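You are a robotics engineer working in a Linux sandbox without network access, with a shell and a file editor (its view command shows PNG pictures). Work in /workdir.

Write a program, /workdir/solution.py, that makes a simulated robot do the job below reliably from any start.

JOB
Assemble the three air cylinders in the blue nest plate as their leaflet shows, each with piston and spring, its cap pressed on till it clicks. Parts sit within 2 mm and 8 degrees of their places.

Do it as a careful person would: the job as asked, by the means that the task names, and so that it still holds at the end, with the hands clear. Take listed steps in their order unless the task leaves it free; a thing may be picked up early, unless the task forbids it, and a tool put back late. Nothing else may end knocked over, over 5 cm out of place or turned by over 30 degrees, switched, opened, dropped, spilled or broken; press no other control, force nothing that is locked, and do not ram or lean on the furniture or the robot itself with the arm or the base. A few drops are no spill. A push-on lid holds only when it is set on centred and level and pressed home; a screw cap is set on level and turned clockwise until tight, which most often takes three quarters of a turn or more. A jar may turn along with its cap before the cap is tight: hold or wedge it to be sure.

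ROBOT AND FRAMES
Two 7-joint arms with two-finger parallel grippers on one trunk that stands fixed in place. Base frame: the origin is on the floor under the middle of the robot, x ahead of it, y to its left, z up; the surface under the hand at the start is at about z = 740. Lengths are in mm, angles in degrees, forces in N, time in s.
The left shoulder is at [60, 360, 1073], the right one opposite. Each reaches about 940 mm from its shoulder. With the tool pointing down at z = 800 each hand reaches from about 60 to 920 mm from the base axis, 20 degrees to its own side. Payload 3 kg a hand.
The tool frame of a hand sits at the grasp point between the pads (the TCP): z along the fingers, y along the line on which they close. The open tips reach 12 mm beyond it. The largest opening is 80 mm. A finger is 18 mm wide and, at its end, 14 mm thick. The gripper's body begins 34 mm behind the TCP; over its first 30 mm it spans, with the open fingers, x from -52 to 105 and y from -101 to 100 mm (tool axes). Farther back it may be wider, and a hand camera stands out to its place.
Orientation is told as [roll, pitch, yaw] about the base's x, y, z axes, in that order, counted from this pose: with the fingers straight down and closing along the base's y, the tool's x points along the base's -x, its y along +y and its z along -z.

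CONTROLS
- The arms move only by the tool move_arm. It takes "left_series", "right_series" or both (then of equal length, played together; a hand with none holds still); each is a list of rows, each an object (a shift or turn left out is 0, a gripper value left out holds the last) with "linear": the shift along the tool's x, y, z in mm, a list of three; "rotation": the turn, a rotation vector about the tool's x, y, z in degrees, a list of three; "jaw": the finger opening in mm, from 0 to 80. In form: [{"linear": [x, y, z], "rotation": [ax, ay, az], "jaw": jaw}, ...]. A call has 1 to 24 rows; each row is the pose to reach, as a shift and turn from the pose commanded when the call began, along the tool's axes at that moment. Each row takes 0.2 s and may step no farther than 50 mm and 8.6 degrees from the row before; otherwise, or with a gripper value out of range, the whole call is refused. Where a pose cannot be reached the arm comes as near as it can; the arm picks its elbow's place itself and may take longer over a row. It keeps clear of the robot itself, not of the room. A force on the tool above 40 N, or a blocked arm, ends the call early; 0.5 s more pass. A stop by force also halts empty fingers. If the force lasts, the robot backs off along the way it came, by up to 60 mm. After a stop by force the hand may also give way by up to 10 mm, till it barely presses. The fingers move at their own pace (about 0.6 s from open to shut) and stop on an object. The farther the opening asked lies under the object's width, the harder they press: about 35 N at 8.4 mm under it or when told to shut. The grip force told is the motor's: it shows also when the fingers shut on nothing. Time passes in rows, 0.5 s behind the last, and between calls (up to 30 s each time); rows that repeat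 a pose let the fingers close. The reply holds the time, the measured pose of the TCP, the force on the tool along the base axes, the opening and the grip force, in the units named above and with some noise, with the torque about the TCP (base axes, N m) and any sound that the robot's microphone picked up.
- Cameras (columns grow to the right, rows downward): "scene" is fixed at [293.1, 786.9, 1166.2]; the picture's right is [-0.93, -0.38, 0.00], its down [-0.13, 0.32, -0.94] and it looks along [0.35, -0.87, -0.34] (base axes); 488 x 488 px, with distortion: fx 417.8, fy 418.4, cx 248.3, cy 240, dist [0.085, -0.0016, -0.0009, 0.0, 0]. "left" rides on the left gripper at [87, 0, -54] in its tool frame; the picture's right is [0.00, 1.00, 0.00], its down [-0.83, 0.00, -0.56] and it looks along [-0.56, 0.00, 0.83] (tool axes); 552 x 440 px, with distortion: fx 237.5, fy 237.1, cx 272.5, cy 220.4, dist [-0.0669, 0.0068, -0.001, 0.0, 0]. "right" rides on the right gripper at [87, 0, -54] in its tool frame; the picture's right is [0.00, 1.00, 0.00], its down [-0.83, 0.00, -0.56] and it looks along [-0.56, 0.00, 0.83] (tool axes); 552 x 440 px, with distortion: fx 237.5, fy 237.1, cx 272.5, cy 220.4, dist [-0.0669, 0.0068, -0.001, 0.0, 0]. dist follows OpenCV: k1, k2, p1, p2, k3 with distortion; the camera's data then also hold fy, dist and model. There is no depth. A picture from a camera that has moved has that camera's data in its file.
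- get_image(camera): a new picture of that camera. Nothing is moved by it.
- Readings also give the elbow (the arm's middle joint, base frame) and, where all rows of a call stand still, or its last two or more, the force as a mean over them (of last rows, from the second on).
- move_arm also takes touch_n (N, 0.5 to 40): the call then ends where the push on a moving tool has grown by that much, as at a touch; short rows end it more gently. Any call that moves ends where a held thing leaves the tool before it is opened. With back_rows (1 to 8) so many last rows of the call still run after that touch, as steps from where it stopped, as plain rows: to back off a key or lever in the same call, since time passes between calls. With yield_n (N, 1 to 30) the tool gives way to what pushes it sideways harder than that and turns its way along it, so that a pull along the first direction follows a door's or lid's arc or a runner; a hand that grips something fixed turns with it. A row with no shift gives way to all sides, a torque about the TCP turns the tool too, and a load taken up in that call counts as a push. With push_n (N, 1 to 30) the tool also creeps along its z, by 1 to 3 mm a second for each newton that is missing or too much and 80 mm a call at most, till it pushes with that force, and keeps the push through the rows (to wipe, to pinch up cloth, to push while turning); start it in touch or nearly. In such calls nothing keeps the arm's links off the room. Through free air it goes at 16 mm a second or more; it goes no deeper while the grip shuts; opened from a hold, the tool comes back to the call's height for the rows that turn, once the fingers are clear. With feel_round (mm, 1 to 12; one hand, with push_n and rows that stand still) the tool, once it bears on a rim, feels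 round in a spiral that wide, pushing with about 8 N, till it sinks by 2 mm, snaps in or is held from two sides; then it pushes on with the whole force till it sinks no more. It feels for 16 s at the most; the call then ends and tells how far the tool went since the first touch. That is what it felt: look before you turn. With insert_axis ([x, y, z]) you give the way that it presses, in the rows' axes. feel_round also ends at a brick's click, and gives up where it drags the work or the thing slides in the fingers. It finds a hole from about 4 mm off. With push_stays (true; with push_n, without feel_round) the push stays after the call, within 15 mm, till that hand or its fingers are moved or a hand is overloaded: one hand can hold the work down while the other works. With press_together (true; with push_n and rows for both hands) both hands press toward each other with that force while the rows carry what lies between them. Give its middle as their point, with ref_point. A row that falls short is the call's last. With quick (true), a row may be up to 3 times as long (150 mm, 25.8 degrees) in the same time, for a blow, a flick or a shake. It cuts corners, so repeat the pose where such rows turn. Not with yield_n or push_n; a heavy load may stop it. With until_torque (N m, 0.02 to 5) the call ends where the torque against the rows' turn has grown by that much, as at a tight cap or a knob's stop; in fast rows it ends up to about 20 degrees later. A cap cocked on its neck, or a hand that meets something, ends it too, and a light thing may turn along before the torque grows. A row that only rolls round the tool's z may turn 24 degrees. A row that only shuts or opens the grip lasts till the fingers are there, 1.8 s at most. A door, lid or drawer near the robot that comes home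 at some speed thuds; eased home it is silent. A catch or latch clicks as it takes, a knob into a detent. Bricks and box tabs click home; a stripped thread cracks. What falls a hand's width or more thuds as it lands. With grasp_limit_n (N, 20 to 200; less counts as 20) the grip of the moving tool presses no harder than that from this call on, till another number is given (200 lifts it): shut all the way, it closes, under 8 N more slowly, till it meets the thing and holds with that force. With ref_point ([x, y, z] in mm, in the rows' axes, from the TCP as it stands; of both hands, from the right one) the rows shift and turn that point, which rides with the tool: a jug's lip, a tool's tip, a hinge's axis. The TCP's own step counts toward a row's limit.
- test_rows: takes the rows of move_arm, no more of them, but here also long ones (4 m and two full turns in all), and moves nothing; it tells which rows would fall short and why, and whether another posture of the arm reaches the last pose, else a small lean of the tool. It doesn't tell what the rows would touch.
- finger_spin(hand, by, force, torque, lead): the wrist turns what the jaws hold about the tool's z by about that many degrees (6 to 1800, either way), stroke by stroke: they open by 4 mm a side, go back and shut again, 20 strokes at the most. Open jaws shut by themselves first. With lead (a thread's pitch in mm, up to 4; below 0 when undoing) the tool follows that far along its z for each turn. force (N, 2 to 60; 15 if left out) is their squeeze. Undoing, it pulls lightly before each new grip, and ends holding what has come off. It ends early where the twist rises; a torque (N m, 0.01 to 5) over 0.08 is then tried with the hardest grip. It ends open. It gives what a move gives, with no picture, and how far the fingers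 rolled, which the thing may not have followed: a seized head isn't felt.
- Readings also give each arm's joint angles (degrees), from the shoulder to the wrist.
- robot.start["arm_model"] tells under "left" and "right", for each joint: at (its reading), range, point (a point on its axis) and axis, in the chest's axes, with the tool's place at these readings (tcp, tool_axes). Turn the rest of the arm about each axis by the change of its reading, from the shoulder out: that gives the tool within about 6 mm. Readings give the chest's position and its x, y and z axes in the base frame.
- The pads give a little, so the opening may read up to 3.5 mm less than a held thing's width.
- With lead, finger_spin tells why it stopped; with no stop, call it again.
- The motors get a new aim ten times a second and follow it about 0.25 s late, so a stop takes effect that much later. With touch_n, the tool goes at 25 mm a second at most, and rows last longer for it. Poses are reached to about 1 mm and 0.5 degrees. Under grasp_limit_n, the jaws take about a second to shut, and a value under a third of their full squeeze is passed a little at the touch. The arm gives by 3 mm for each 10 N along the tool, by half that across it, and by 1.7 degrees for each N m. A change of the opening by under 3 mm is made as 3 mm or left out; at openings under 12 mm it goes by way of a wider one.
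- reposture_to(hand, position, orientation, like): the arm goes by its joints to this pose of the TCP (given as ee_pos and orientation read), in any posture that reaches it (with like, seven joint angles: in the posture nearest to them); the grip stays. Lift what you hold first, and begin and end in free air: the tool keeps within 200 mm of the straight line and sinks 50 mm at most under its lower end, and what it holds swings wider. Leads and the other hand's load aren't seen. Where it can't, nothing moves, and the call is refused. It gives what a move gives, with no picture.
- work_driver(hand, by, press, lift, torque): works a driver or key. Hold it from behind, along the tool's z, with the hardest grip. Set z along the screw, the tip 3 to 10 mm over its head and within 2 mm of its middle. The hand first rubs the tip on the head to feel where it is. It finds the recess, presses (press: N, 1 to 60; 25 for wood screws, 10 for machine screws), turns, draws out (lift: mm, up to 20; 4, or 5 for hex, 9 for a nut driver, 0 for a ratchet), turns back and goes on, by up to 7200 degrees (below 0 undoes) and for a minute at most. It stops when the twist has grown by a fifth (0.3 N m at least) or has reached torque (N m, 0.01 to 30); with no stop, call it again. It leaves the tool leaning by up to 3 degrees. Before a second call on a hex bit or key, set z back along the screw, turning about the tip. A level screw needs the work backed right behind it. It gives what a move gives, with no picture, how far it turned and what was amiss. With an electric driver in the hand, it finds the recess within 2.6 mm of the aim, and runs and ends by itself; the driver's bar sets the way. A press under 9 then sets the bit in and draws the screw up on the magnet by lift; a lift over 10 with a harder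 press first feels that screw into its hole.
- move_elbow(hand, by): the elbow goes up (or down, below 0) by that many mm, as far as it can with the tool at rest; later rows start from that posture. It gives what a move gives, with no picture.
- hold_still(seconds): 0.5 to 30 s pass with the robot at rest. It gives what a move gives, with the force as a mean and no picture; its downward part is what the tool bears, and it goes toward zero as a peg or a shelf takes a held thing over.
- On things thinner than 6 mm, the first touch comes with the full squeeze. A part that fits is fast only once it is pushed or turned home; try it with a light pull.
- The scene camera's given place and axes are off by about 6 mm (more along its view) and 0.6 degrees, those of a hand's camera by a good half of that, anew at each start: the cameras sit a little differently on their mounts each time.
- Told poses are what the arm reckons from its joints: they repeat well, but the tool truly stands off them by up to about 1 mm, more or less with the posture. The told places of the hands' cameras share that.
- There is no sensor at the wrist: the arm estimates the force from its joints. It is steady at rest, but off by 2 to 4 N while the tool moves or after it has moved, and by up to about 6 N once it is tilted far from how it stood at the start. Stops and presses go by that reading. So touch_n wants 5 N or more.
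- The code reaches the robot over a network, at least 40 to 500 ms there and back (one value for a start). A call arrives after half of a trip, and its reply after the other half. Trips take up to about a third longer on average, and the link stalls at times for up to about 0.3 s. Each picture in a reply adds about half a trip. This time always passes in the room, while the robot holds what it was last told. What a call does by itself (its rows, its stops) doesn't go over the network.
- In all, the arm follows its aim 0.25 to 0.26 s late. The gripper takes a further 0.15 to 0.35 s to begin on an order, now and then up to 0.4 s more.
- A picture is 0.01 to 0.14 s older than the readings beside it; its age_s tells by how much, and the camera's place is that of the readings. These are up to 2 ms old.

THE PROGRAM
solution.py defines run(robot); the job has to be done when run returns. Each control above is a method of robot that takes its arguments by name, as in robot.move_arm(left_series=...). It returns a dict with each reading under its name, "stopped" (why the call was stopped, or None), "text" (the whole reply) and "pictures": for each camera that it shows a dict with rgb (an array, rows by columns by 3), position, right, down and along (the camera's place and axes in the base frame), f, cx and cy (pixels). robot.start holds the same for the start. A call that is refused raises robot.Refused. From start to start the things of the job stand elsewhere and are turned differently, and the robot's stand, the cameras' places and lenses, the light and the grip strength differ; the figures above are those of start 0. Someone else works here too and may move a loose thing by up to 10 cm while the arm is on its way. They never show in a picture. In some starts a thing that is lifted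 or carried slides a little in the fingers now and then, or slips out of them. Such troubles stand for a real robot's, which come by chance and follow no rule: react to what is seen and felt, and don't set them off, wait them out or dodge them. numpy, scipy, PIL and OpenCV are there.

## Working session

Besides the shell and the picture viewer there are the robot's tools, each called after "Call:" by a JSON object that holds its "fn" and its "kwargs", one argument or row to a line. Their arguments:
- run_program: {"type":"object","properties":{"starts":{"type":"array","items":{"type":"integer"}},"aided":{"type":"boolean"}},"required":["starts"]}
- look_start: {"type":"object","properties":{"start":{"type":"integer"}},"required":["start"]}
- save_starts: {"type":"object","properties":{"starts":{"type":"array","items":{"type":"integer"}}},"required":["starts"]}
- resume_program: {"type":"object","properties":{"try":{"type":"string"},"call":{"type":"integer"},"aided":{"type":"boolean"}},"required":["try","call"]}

Start 0 reads:
time: 0.0
left_ee_pos: [600.9, 237.0, 1036.8]
left_orientation: [0.0, 0.0, 0.0]
left_ft_force: [0.0, 0.0, 0.0]
left_wrist_torque: [0.0, 0.0, 0.0]
left_grip_width: 80.0
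left_grip_force: 0.0
left_joint angles: [7.7, 3.2, 5.2, 119.9, -0.3, 57.0, 13.1]
left_elbow: [158.0, 339.0, 1384.0]
right_ee_pos: [527.9, -295.2, 981.4]
right_orientation: [0.0, 0.0, 0.0]
right_ft_force: [0.0, 0.0, 0.0]
right_wrist_torque: [0.0, 0.0, 0.0]
right_grip_width: 80.0
right_grip_force: 0.0
right_joint angles: [5.0, -5.7, 2.9, 139.7, 0.3, 46.1, 7.6]
right_elbow: [109.9, -351.0, 1395.9]
chest position: [-0.0, -0.0, 1072.8]
chest axes: [[1.0, 0.0, 0.0], [0.0, 1.0, 0.0], [0.0, 0.0, 1.0]]
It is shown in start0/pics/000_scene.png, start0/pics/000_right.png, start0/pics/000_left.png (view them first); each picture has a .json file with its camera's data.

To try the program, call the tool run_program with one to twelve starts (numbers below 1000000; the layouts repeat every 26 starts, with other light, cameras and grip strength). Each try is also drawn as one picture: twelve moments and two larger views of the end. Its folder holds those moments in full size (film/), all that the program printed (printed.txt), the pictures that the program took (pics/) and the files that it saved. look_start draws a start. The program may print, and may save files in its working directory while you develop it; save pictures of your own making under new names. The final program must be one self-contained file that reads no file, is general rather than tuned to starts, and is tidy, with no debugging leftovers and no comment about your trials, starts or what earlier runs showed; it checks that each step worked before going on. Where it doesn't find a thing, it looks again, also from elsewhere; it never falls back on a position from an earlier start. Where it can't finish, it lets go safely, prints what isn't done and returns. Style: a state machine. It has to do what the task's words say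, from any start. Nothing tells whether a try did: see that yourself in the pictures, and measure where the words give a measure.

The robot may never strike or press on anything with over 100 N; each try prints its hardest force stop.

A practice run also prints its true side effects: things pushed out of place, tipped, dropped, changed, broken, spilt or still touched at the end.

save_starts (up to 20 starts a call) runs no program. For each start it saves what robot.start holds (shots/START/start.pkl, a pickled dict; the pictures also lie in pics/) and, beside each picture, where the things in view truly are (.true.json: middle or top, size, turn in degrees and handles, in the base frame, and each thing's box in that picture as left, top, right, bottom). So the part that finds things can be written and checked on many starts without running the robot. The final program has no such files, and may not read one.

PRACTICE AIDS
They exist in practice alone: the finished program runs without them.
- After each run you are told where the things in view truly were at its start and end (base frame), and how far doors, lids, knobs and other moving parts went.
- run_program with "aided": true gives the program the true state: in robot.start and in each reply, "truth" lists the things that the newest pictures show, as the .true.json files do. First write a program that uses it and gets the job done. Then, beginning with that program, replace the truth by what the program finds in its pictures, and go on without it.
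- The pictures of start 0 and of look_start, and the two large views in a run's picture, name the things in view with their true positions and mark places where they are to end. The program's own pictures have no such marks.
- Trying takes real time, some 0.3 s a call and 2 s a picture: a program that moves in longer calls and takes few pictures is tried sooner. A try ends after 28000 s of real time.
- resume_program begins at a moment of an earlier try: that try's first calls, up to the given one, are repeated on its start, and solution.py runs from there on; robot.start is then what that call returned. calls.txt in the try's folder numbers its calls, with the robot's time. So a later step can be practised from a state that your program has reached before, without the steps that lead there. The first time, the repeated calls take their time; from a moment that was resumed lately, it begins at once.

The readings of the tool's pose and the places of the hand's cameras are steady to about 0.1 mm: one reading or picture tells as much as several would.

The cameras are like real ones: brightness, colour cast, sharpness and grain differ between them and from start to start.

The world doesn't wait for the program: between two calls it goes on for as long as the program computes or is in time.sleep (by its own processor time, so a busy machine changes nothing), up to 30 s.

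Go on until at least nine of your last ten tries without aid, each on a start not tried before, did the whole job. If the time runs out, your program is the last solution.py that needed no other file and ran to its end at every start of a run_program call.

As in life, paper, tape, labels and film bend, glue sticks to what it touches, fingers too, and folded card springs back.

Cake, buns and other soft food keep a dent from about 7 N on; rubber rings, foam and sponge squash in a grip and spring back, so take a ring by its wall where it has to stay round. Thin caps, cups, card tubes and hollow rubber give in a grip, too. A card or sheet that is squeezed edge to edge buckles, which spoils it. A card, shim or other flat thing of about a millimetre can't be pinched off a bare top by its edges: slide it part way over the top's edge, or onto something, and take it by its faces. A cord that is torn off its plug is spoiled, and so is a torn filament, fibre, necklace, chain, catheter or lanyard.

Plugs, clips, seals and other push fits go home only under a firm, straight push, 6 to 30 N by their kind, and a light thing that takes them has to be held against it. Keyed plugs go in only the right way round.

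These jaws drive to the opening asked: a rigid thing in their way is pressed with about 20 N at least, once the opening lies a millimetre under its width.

```bash
cd /workdir; ls -laR . | head -50; nproc; python3 -V; for f in start0/pics/*.json; do echo $f; cat $f; echo; done
```

```text
.:
total 16
drwxr-xr-x  4 agent agent 4096 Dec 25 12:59 .
drwxr-xr-x 22 root  root  4096 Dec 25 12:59 ..
drwxr-xr-x  2 agent agent 4096 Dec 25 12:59 pics
drwxr-xr-x  3 agent agent 4096 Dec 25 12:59 start0

./pics:
total 8
drwxr-xr-x 2 agent agent 4096 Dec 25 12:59 .
drwxr-xr-x 4 agent agent 4096 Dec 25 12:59 ..

./start0:
total 12
drwxr-xr-x 3 agent agent 4096 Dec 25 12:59 .
drwxr-xr-x 4 agent agent 4096 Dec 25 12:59 ..
drwxr-xr-x 2 agent agent 4096 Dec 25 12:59 pics

./start0/pics:
total 996
drwxr-xr-x 2 agent agent   4096 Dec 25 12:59 .
drwxr-xr-x 3 agent agent   4096 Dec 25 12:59 ..
-rw-r--r-- 1 agent agent    269 Jan  1  1970 000_left.json
-rw-r--r-- 1 agent agent 397221 Jan  1  1970 000_left.png
-rw-r--r-- 1 agent agent    269 Jan  1  1970 000_right.json
-rw-r--r-- 1 agent agent 283469 Jan  1  1970 000_right.png
-rw-r--r-- 1 agent agent    271 Jan  1  1970 000_scene.json
-rw-r--r-- 1 agent agent 314473 Jan  1  1970 000_scene.png
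2
Python 3.13.15
start0/pics/000_left.json
{"position": [514.6, 236.8, 1088.9], "right": [0.0002, 1.0, -0.0009], "down": [0.8265, 0.0003, 0.5629], "along": [0.5629, -0.0008, -0.8265], "f": 237.5, "cx": 272.5, "cy": 220.4, "fy": 237.1, "dist": [-0.0669, 0.0068, -0.001, 0.0, 0], "model": "radial", "age_s": 0.088}
start0/pics/000_right.json
{"position": [441.3, -295.9, 1034.8], "right": [-0.0002, 1.0, -0.0017], "down": [0.8265, 0.0011, 0.563], "along": [0.563, -0.0013, -0.8265], "f": 237.5, "cx": 272.5, "cy": 220.4, "fy": 237.1, "dist": [-0.0669, 0.0068, -0.001, 0.0, 0], "model": "radial", "age_s": 0.111}
start0/pics/000_scene.json
{"position": [293.1, 786.9, 1166.2], "right": [-0.9269, -0.3753, 0.0], "down": [-0.1279, 0.316, -0.9401], "along": [0.3528, -0.8714, -0.3409], "f": 417.8, "cx": 248.3, "cy": 240.0, "fy": 418.4, "dist": [0.085, -0.0016, -0.0009, 0.0, 0], "model": "radial", "age_s": 0.079}
```

View /workdir/start0/pics/000_scene.png

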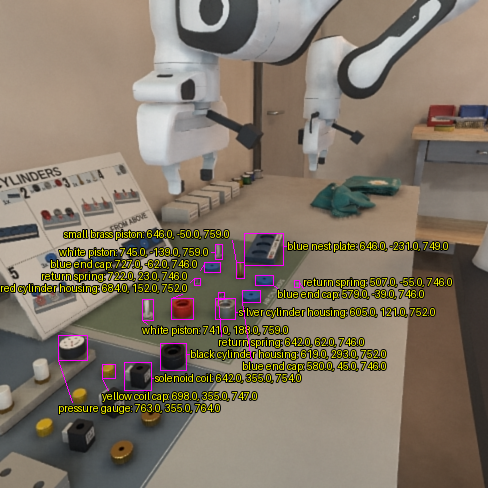

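View /workdir/start0/pics/000_right.png

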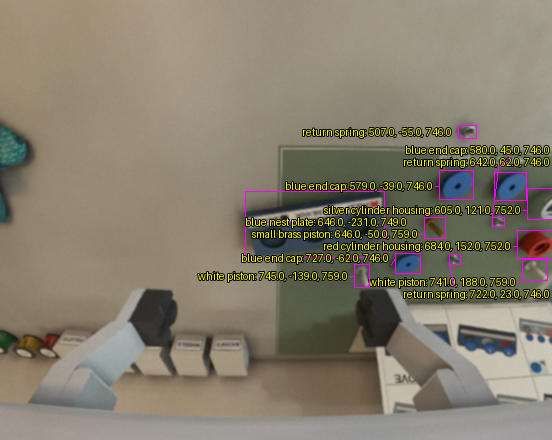

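View /workdir/start0/pics/000_left.png

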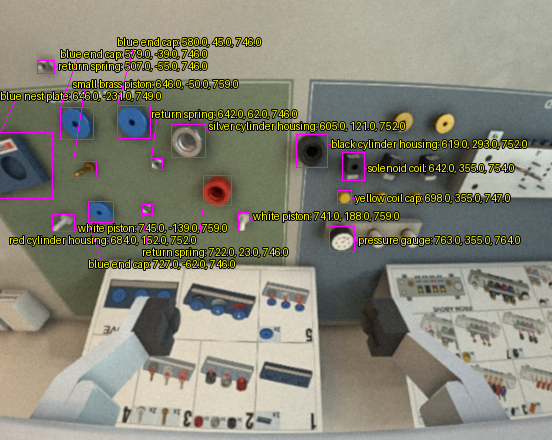

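Call:
{"fn": "save_starts", "kwargs": {
  "starts": [0,1,2,3,4,5,6,7,8,9,10,11,12]
}}

```text
shots/0: start.pkl, pics/000_scene.true.json, pics/000_right.true.json, pics/000_left.true.json
shots/1: start.pkl, pics/000_scene.true.json, pics/000_right.true.json, pics/000_left.true.json
shots/2: start.pkl, pics/000_scene.true.json, pics/000_right.true.json, pics/000_left.true.json
start 3: the simulator could not run this start; take another
shots/4: start.pkl, pics/000_scene.true.json, pics/000_right.true.json, pics/000_left.true.json
shots/5: start.pkl, pics/000_scene.true.json, pics/000_right.true.json, pics/000_left.true.json
shots/6: start.pkl, pics/000_scene.true.json, pics/000_right.true.json, pics/000_left.true.json
shots/7: start.pkl, pics/000_scene.true.json, pics/000_right.true.json, pics/000_left.true.json
shots/8: start.pkl, pics/000_scene.true.json, pics/000_right.true.json, pics/000_left.true.json
shots/9: start.pkl, pics/000_scene.true.json, pics/000_right.true.json, pics/000_left.true.json
shots/10: start.pkl, pics/000_scene.true.json, pics/000_right.true.json, pics/000_left.true.json
shots/11: start.pkl, pics/000_scene.true.json, pics/000_right.true.json, pics/000_left.true.json
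shots/12: start.pkl, pics/000_scene.true.json, pics/000_right.true.json, pics/000_left.true.json
```

```bash
cd /workdir; ls -R shots/0; cat shots/0/pics/000_left.true.json; echo; python3 -c "
import pickle
d=pickle.load(open('shots/0/start.pkl','rb'))
for k,v in d.items():
    if k=='pictures':
        for c,p in v.items(): print(c,{a:(b if a!='rgb' else b.shape) for a,b in p.items()})
    else: print(k,v)
"; pip list 2>/dev/null
```

```text
shots/0:
pics
start.pkl

shots/0/pics:
000_left.json
000_left.png
000_left.true.json
000_right.json
000_right.png
000_right.true.json
000_scene.json
000_scene.png
000_scene.true.json
{"time_s": 0.0, "things": [{"name": "blue nest plate", "centre": [646.0, -231.0, 749.0], "size": [192.0, 76.0, 18.0], "yaw": -80.0, "tilt": 0, "foot_top_z": [740.0, 758.0], "box": [-24, 132, 52, 198]}, {"name": "red cylinder housing", "centre": [684.0, 152.0, 752.0], "size": [40.0, 40.0, 25.0], "yaw": 7.0, "tilt": 0, "foot_top_z": [740.0, 765.0], "box": [203, 175, 231, 205]}, {"name": "white piston", "centre": [741.0, 188.0, 759.0], "size": [20.0, 20.0, 38.0], "yaw": -95.0, "tilt": 0, "foot_top_z": [740.0, 778.0], "box": [238, 212, 249, 231]}, {"name": "return spring", "centre": [722.0, 23.0, 746.0], "size": [13.0, 13.0, 12.0], "yaw": 34.0, "tilt": 0, "foot_top_z": [740.0, 751.0], "box": [142, 204, 152, 214]}, {"name": "silver cylinder housing", "centre": [605.0, 121.0, 752.0], "size": [40.0, 40.0, 25.0], "yaw": -64.0, "tilt": 0, "foot_top_z": [740.0, 765.0], "box": [171, 124, 205, 157]}, {"name": "white piston", "centre": [745.0, -139.0, 759.0], "size": [20.0, 20.0, 38.0], "yaw": -69.0, "tilt": 0, "foot_top_z": [740.0, 778.0], "box": [52, 214, 74, 231]}, {"name": "return spring", "centre": [507.0, -55.0, 746.0], "size": [13.0, 13.0, 12.0], "yaw": 155.0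, "tilt": 0, "foot_top_z": [740.0, 751.0], "box": [37, 60, 54, 73]}, {"name": "black cylinder housing", "centre": [619.0, 293.0, 752.0], "size": [40.0, 40.0, 25.0], "yaw": 151.0, "tilt": 0, "foot_top_z": [740.0, 765.0], "box": [296, 134, 327, 167]}, {"name": "small brass piston", "centre": [646.0, -50.0, 759.0], "size": [16.0, 16.0, 38.0], "yaw": -3.0, "tilt": 0, "foot_top_z": [740.0, 778.0], "box": [73, 161, 96, 177]}, {"name": "return spring", "centre": [642.0, 62.0, 746.0], "size": [13.0, 13.0, 12.0], "yaw": -55.0, "tilt": 0, "foot_top_z": [740.0, 751.0], "box": [151, 158, 162, 169]}, {"name": "blue end cap", "centre": [579.0, -39.0, 746.0], "size": [40.0, 40.0, 12.0], "yaw": 163.0, "tilt": 0, "foot_top_z": [740.0, 752.0], "box": [60, 107, 93, 139]}, {"name": "blue end cap", "centre": [727.0, -62.0, 746.0], "size": [40.0, 40.0, 12.0], "yaw": -36.0, "tilt": 0, "foot_top_z": [740.0, 752.0], "box": [88, 201, 113, 222]}, {"name": "blue end cap", "centre": [580.0, 45.0, 746.0], "size": [40.0, 40.0, 12.0], "yaw": -82.0, "tilt": 0, "foot_top_z": [740.0, 752.0], "box": [117, 105, 150, 138]}, {"name": "solenoid coil", "centre": [642.0, 355.0, 754.0], "size": [22.0, 33.0, 28.0], "yaw": -85.0, "tilt": 0, "foot_top_z": [740.0, 768.0], "box": [342, 152, 364, 180]}, {"name": "yellow coil cap", "centre": [698.0, 355.0, 747.0], "size": [18.0, 18.0, 14.0], "yaw": 90.0, "tilt": 0, "foot_top_z": [740.0, 753.0], "box": [337, 190, 351, 203]}, {"name": "pressure gauge", "centre": [763.0, 355.0, 764.0], "size": [40.0, 40.0, 37.0], "yaw": -90.0, "tilt": 0, "foot_top_z": [746.0, 783.0], "box": [329, 226, 354, 251]}]}
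stopped None
text time: 0.0
left_ee_pos: [600.9, 237.0, 1036.8]
left_orientation: [0.0, 0.0, 0.0]
left_ft_force: [0.0, 0.0, 0.0]
left_wrist_torque: [0.0, 0.0, 0.0]
left_grip_width: 80.0
left_grip_force: 0.0
left_joint angles: [7.7, 3.2, 5.2, 119.9, -0.3, 57.0, 13.1]
left_elbow: [158.0, 339.0, 1384.0]
right_ee_pos: [527.9, -295.2, 981.4]
right_orientation: [0.0, 0.0, 0.0]
right_ft_force: [0.0, 0.0, 0.0]
right_wrist_torque: [0.0, 0.0, 0.0]
right_grip_width: 80.0
right_grip_force: 0.0
right_joint angles: [5.0, -5.7, 2.9, 139.7, 0.3, 46.1, 7.6]
right_elbow: [109.9, -351.0, 1395.9]
chest position: [-0.0, -0.0, 1072.8]
chest axes: [[1.0, 0.0, 0.0], [0.0, 1.0, 0.0], [0.0, 0.0, 1.0]]
time 0.0
left_ee_pos [600.9, 237.0, 1036.8]
left_orientation [0.0, 0.0, 0.0]
left_ft_force [0.0, 0.0, 0.0]
left_wrist_torque [0.0, 0.0, 0.0]
left_grip_width 80.0
left_grip_force 0.0
left_joint angles [7.7, 3.2, 5.2, 119.9, -0.3, 57.0, 13.1]
left_elbow [158.0, 339.0, 1384.0]
right_ee_pos [527.9, -295.2, 981.4]
right_orientation [0.0, 0.0, 0.0]
right_ft_force [0.0, 0.0, 0.0]
right_wrist_torque [0.0, 0.0, 0.0]
right_grip_width 80.0
right_grip_force 0.0
right_joint angles [5.0, -5.7, 2.9, 139.7, 0.3, 46.1, 7.6]
right_elbow [109.9, -351.0, 1395.9]
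chest position [-0.0, -0.0, 1072.8]
chest axes [[1.0, 0.0, 0.0], [0.0, 1.0, 0.0], [0.0, 0.0, 1.0]]
scene {'position': array([ 293.1,  786.9, 1166.2]), 'right': array([-0.9269, -0.3753,  0.    ]), 'down': array([-0.1279,  0.316 , -0.9401]), 'along': array([ 0.3528, -0.8714, -0.3409]), 'f': 417.8, 'cx': 248.3, 'cy': 240.0, 'fy': 418.4, 'dist': array([ 0.085 , -0.0016, -0.0009,  0.    ,  0.    ]), 'model': 'radial', 'age_s': 0.079, 'rgb': (488, 488, 3)}
right {'position': array([ 441.3, -295.9, 1034.8]), 'right': array([-2.0e-04,  1.0e+00, -1.7e-03]), 'down': array([0.8265, 0.0011, 0.563 ]), 'along': array([ 0.563 , -0.0013, -0.8265]), 'f': 237.5, 'cx': 272.5, 'cy': 220.4, 'fy': 237.1, 'dist': array([-0.0669,  0.0068, -0.001 ,  0.    ,  0.    ]), 'model': 'radial', 'age_s': 0.111, 'rgb': (440, 552, 3)}
left {'position': array([ 514.6,  236.8, 1088.9]), 'right': array([ 2.e-04,  1.e+00, -9.e-04]), 'down': array([8.265e-01, 3.000e-04, 5.629e-01]), 'along': array([ 5.629e-01, -8.000e-04, -8.265e-01]), 'f': 237.5, 'cx': 272.5, 'cy': 220.4, 'fy': 237.1, 'dist': array([-0.0669,  0.0068, -0.001 ,  0.    ,  0.    ]), 'model': 'radial', 'age_s': 0.088, 'rgb': (440, 552, 3)}
arm_model {'left': {'at': [7.71, 3.16, 5.18, 119.89, -0.34, 56.97, 13.07], 'range': [[-164.0, 164.0], [-99.0, 99.0], [-164.0, 164.0], [6.0, 174.0], [-164.0, 164.0], [-33.0, 179.0], [-209.0, 119.0]], 'point': [[60.0, 360.0, 0.0], [60.0, 360.0, 0.0], [77.3, 357.7, 315.5], [157.6, 339.3, 311.0], [515.1, 256.8, 170.8], [515.1, 256.8, 170.8], [600.8, 237.0, 63.8]], 'axis': [[0.0, 0.0, -1.0], [0.1341, 0.991, 0.0], [-0.0547, 0.0074, -0.9985], [0.2228, 0.9748, -0.005], [-0.8166, 0.1895, 0.5452], [0.226, 0.9741, -0.0001], [0.0001, 0.0, 1.0]], 'slides': [False, False, False, False, False, False, False], 'tcp': [600.8, 237.0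, -36.2], 'tool_axes': [[-1.0, -0.0001, 0.0001], [-0.0001, 1.0, 0.0], [-0.0001, 0.0, -1.0]]}, 'right': {'at': [4.95, -5.72, 2.92, 139.66, 0.33, 46.05, 7.6], 'range': [[-164.0, 164.0], [-99.0, 99.0], [-164.0, 164.0], [6.0, 174.0], [-164.0, 164.0], [-33.0, 179.0], [-209.0, 119.0]], 'point': [[60.0, -360.0, 0.0], [60.0, -360.0, 0.0], [28.6, -362.7, 314.4], [109.9, -351.4, 322.6], [440.7, -306.8, 115.5], [440.7, -306.8, 115.5], [527.9, -295.2, 8.5]], 'axis': [[0.0, 0.0, 1.0], [-0.0864, 0.9963, 0.0], [-0.0993, -0.0086, 0.995], [-0.1368, 0.9906, -0.0051], [0.7137, 0.095, -0.694], [-0.1328, 0.9911, -0.0009], [0.0001, -0.0009, -1.0]], 'slides': [False, False, False, False, False, False, False], 'tcp': [527.9, -295.3, -91.5], 'tool_axes': [[-1.0, -0.0006, -0.0001], [-0.0006, 1.0, -0.0009], [0.0001, -0.0009, -1.0]]}}
```

```bash
cd /workdir; python3 - <<'E'
from PIL import Image
import numpy as np
for s in [0,1]:
    ims=[Image.open(f'shots/{s}/pics/000_{c}.png').convert('RGB') for c in ['scene','left','right']]
    ims[0].resize((1464,1464),Image.LANCZOS).save(f'/tmp/s{s}_scene.png')
    ims[1].resize((552*3,440*3),Image.LANCZOS).save(f'/tmp/s{s}_left.png')
import cv2, scipy; print(cv2.__version__, scipy.__version__, np.__version__)
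E
python3 -c "import torch" ; python3 -c "import sklearn"; which gcc g++ cc; free -g
```

```text
4.12.0 1.16.1 2.3.5
               total        used        free      shared  buff/cache   available
Mem:               3           0           3           0           0           3
Swap:              0           0           0Traceback (most recent call last):
  File "<string>", line 1, in <module>
    import torch
ModuleNotFoundError: No module named 'torch'
Traceback (most recent call last):
  File "<string>", line 1, in <module>
    import sklearn
ModuleNotFoundError: No module named 'sklearn'
which: no gcc in (/usr/local/sbin:/usr/local/bin:/usr/sbin:/usr/bin:/sbin:/bin)
which: no g++ in (/usr/local/sbin:/usr/local/bin:/usr/sbin:/usr/bin:/sbin:/bin)
which: no cc in (/usr/local/sbin:/usr/local/bin:/usr/sbin:/usr/bin:/sbin:/bin)
```

View /tmp/s0_scene.png

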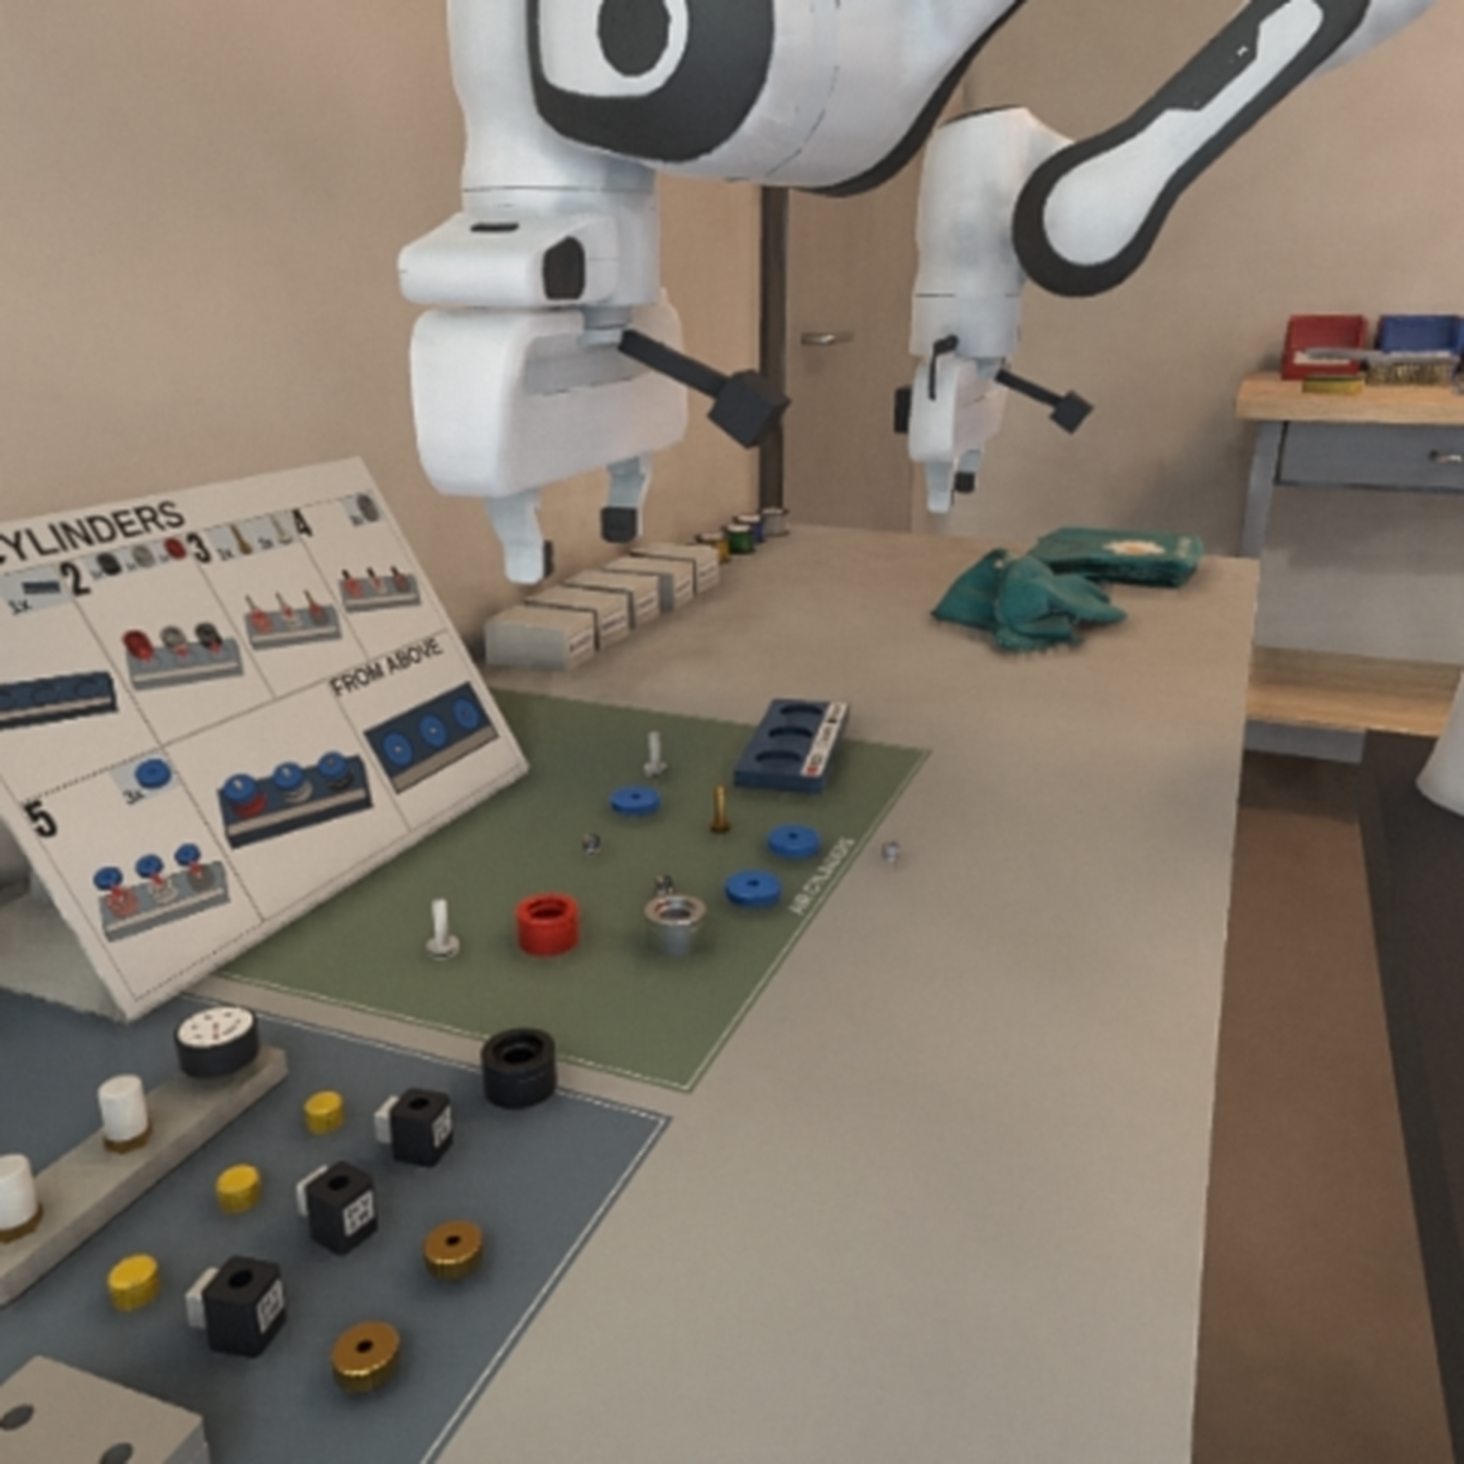

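View /tmp/s0_left.png

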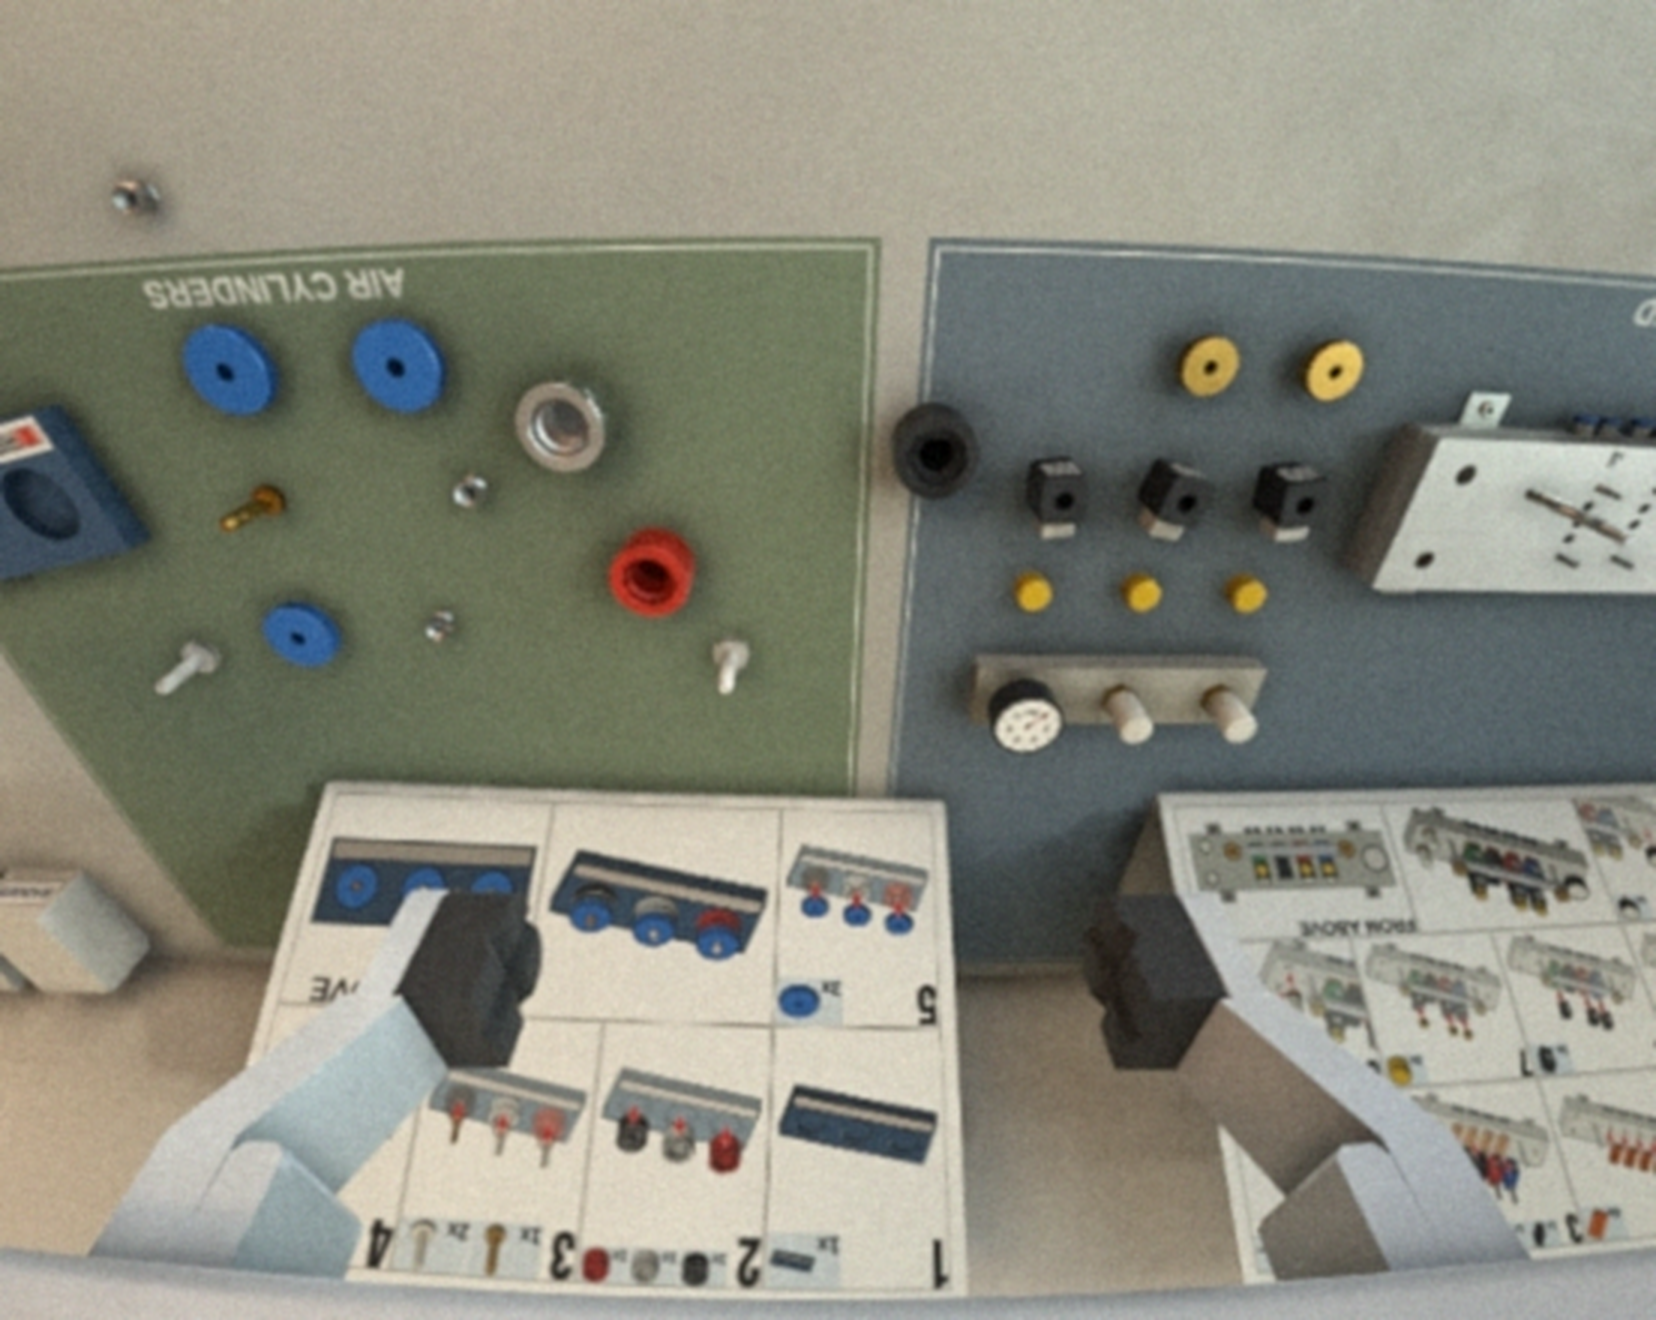

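```bash
cd /workdir; python3 - <<'E'
from PIL import Image
import numpy as np
S=[1,2,4,5,6,7,8,9,10,11,12,0]
for k in range(3):
    W=Image.new('RGB',(488+552*2,488*4))
    for i,s in enumerate(S[k*4:k*4+4]):
        x=0
        for c in ['scene','right','left']:
            im=Image.open(f'shots/{s}/pics/000_{c}.png').convert('RGB'); W.paste(im,(x,488*i)); x+=im.width
    W.save(f'/tmp/m{k}.png')
E
```

```text
(no output)
```

View /tmp/m0.png

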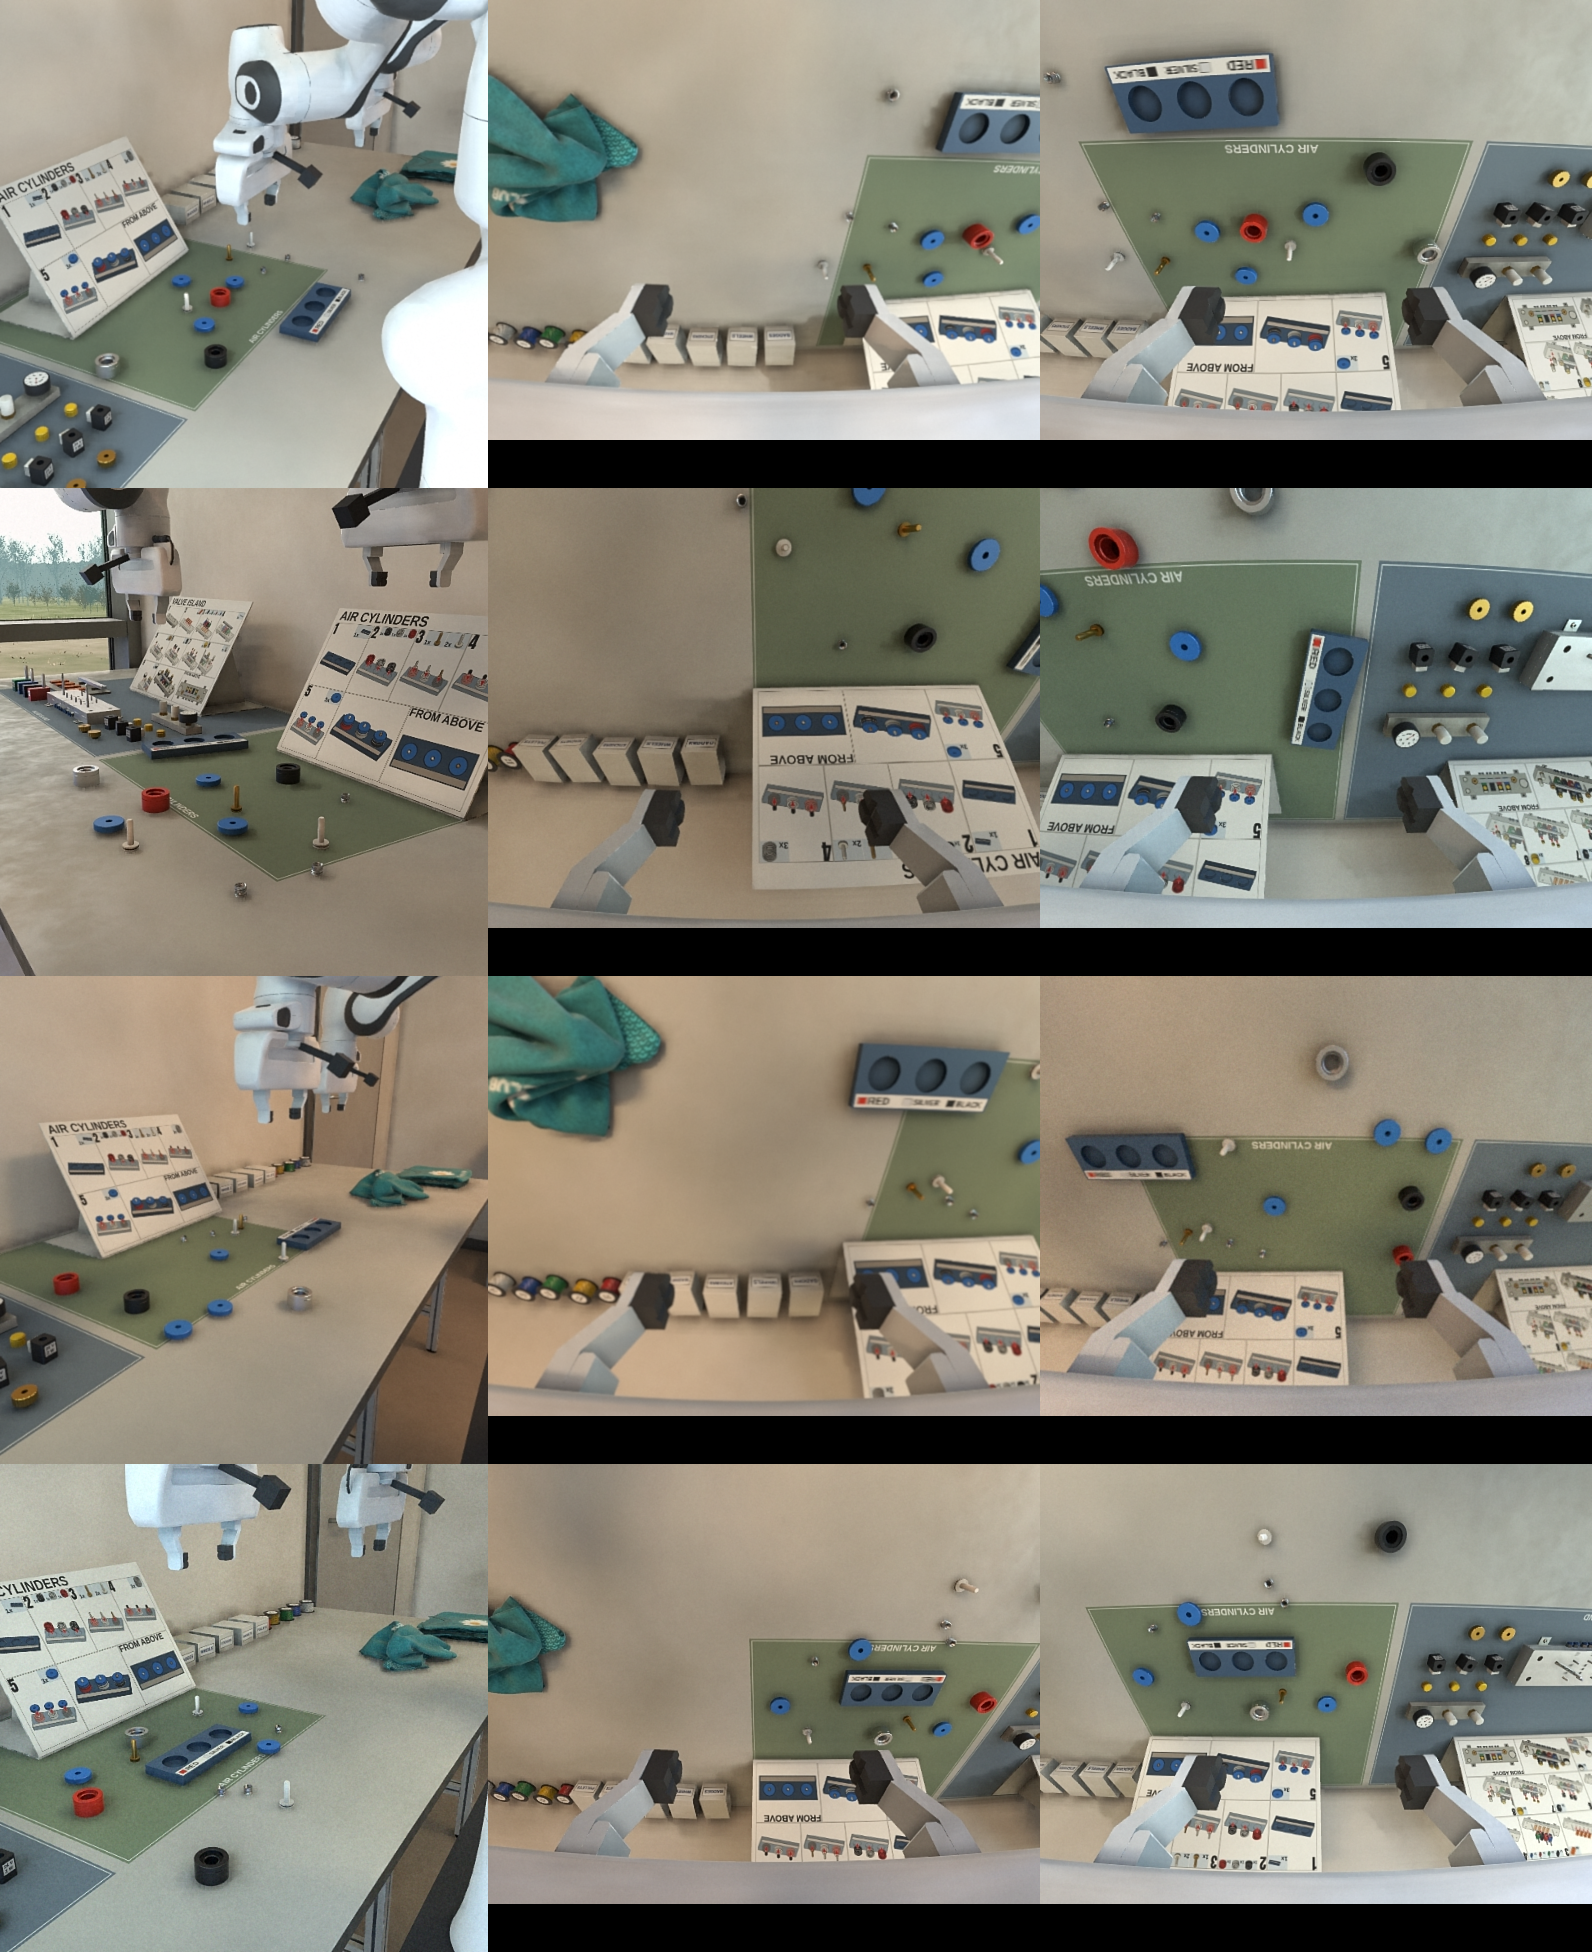

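View /tmp/m1.png

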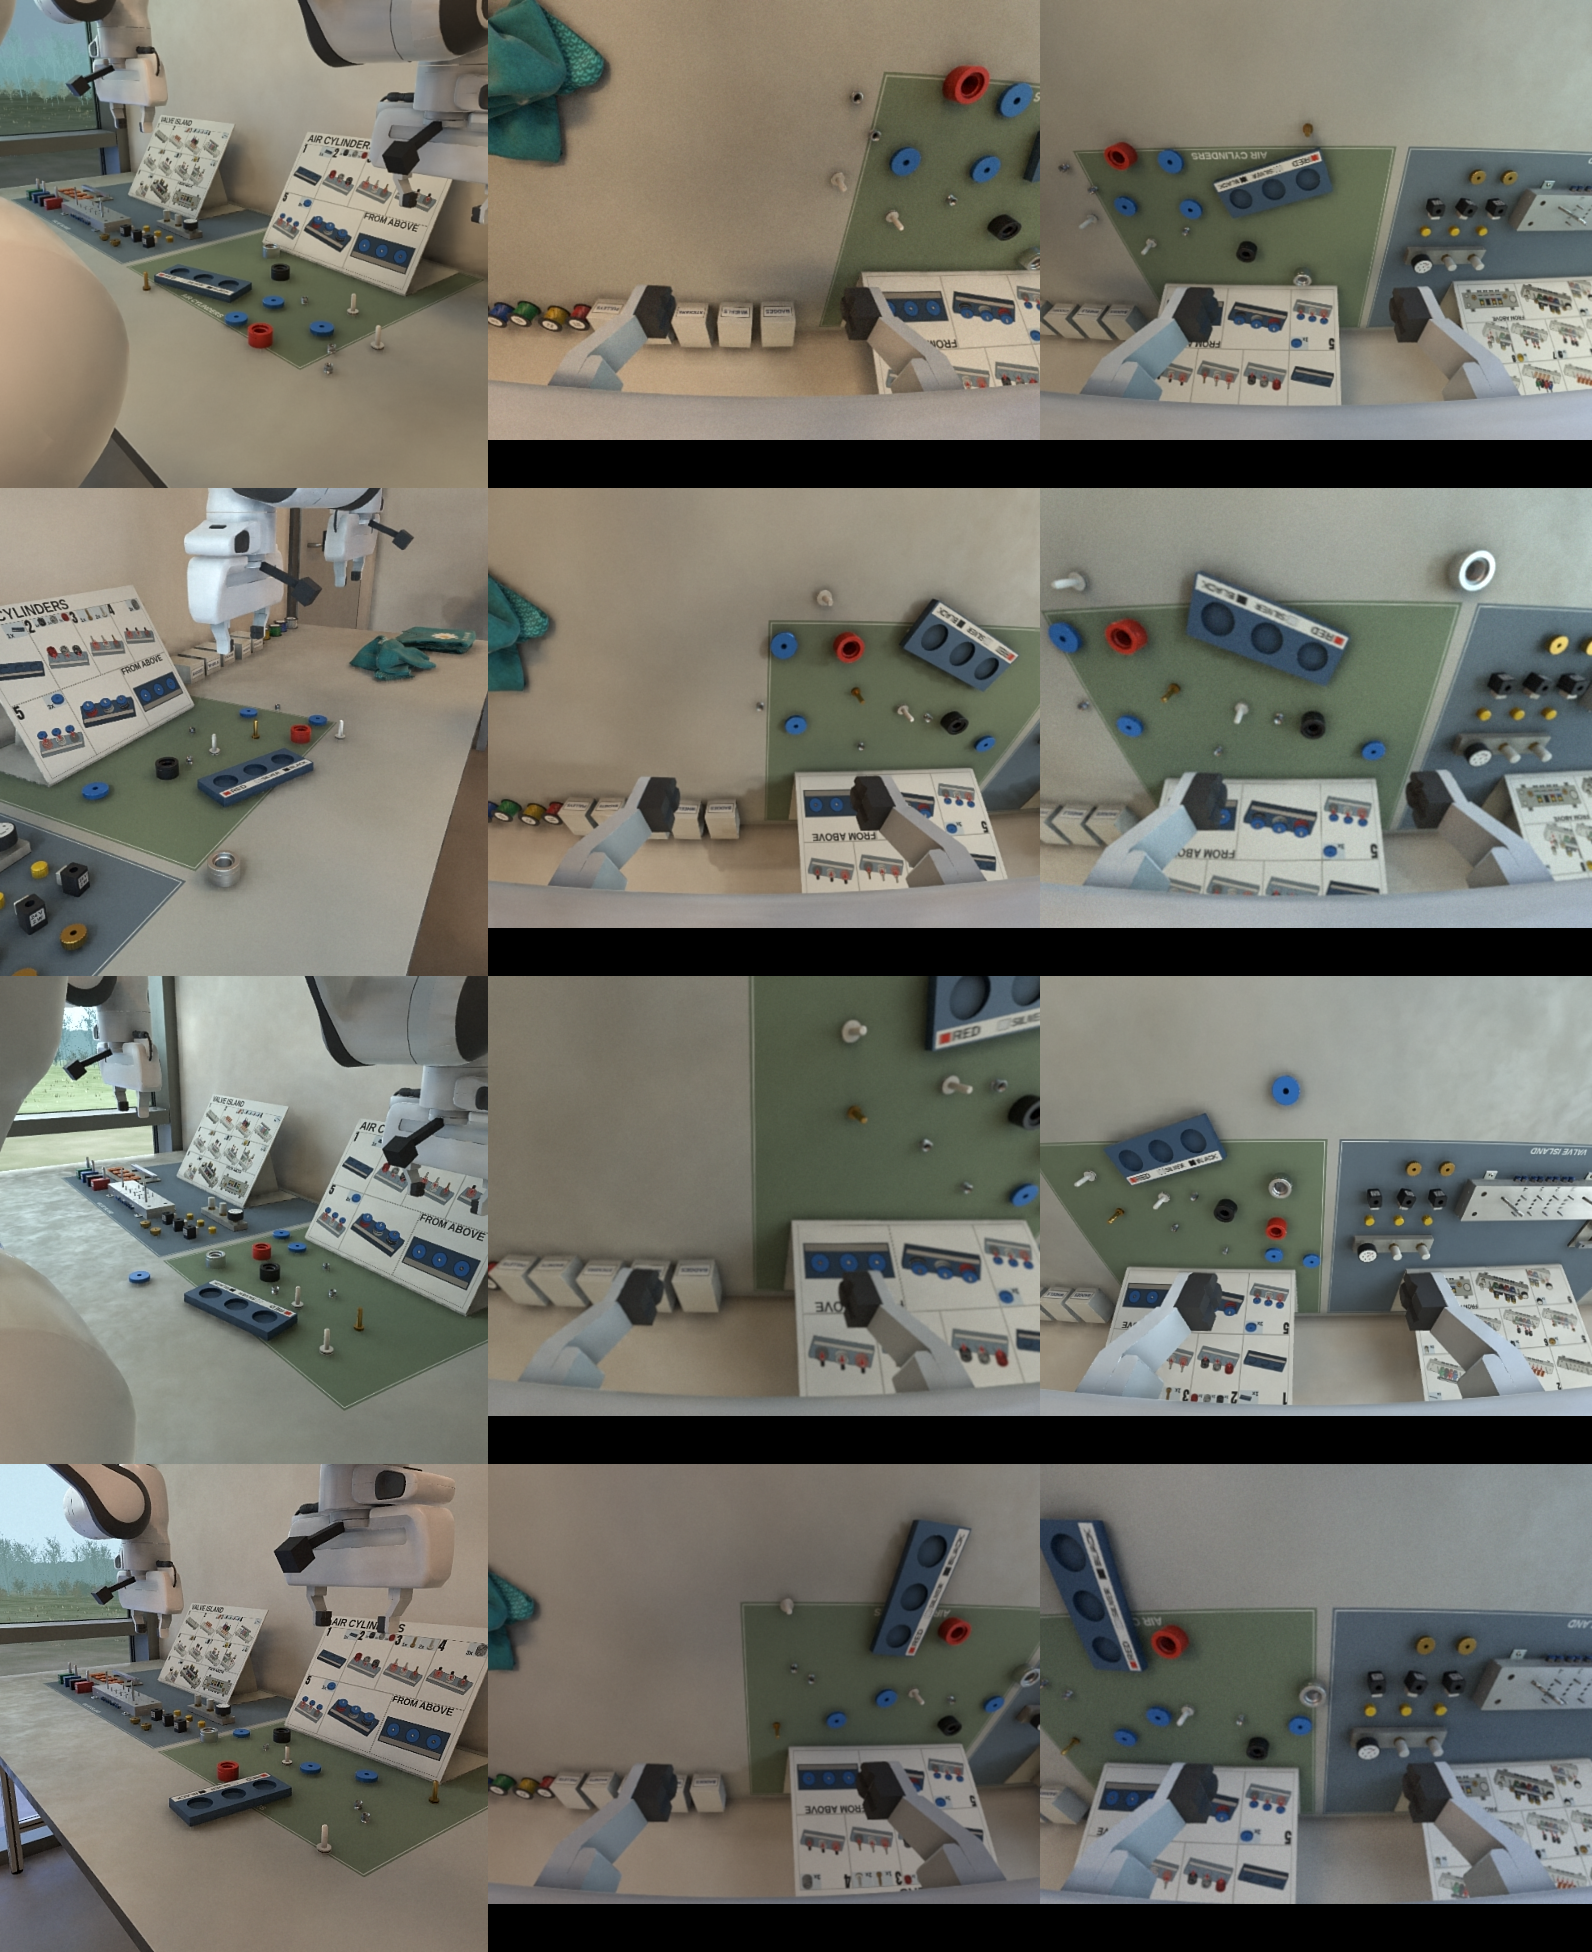

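Call:
{"fn": "save_starts", "kwargs": {
  "starts": [13,14,15,16,17,18,19,20,21,22,23,24,25,29]
}}

```text
start 13: the simulator could not run this start; take another
shots/14: start.pkl, pics/000_scene.true.json, pics/000_right.true.json, pics/000_left.true.json
shots/15: start.pkl, pics/000_scene.true.json, pics/000_right.true.json, pics/000_left.true.json
shots/16: start.pkl, pics/000_scene.true.json, pics/000_right.true.json, pics/000_left.true.json
shots/17: start.pkl, pics/000_scene.true.json, pics/000_right.true.json, pics/000_left.true.json
shots/18: start.pkl, pics/000_scene.true.json, pics/000_right.true.json, pics/000_left.true.json
shots/19: start.pkl, pics/000_scene.true.json, pics/000_right.true.json, pics/000_left.true.json
shots/20: start.pkl, pics/000_scene.true.json, pics/000_right.true.json, pics/000_left.true.json
shots/21: start.pkl, pics/000_scene.true.json, pics/000_right.true.json, pics/000_left.true.json
shots/22: start.pkl, pics/000_scene.true.json, pics/000_right.true.json, pics/000_left.true.json
shots/23: start.pkl, pics/000_scene.true.json, pics/000_right.true.json, pics/000_left.true.json
shots/24: start.pkl, pics/000_scene.true.json, pics/000_right.true.json, pics/000_left.true.json
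shots/25: start.pkl, pics/000_scene.true.json, pics/000_right.true.json, pics/000_left.true.json
shots/29: start.pkl, pics/000_scene.true.json, pics/000_right.true.json, pics/000_left.true.json
```

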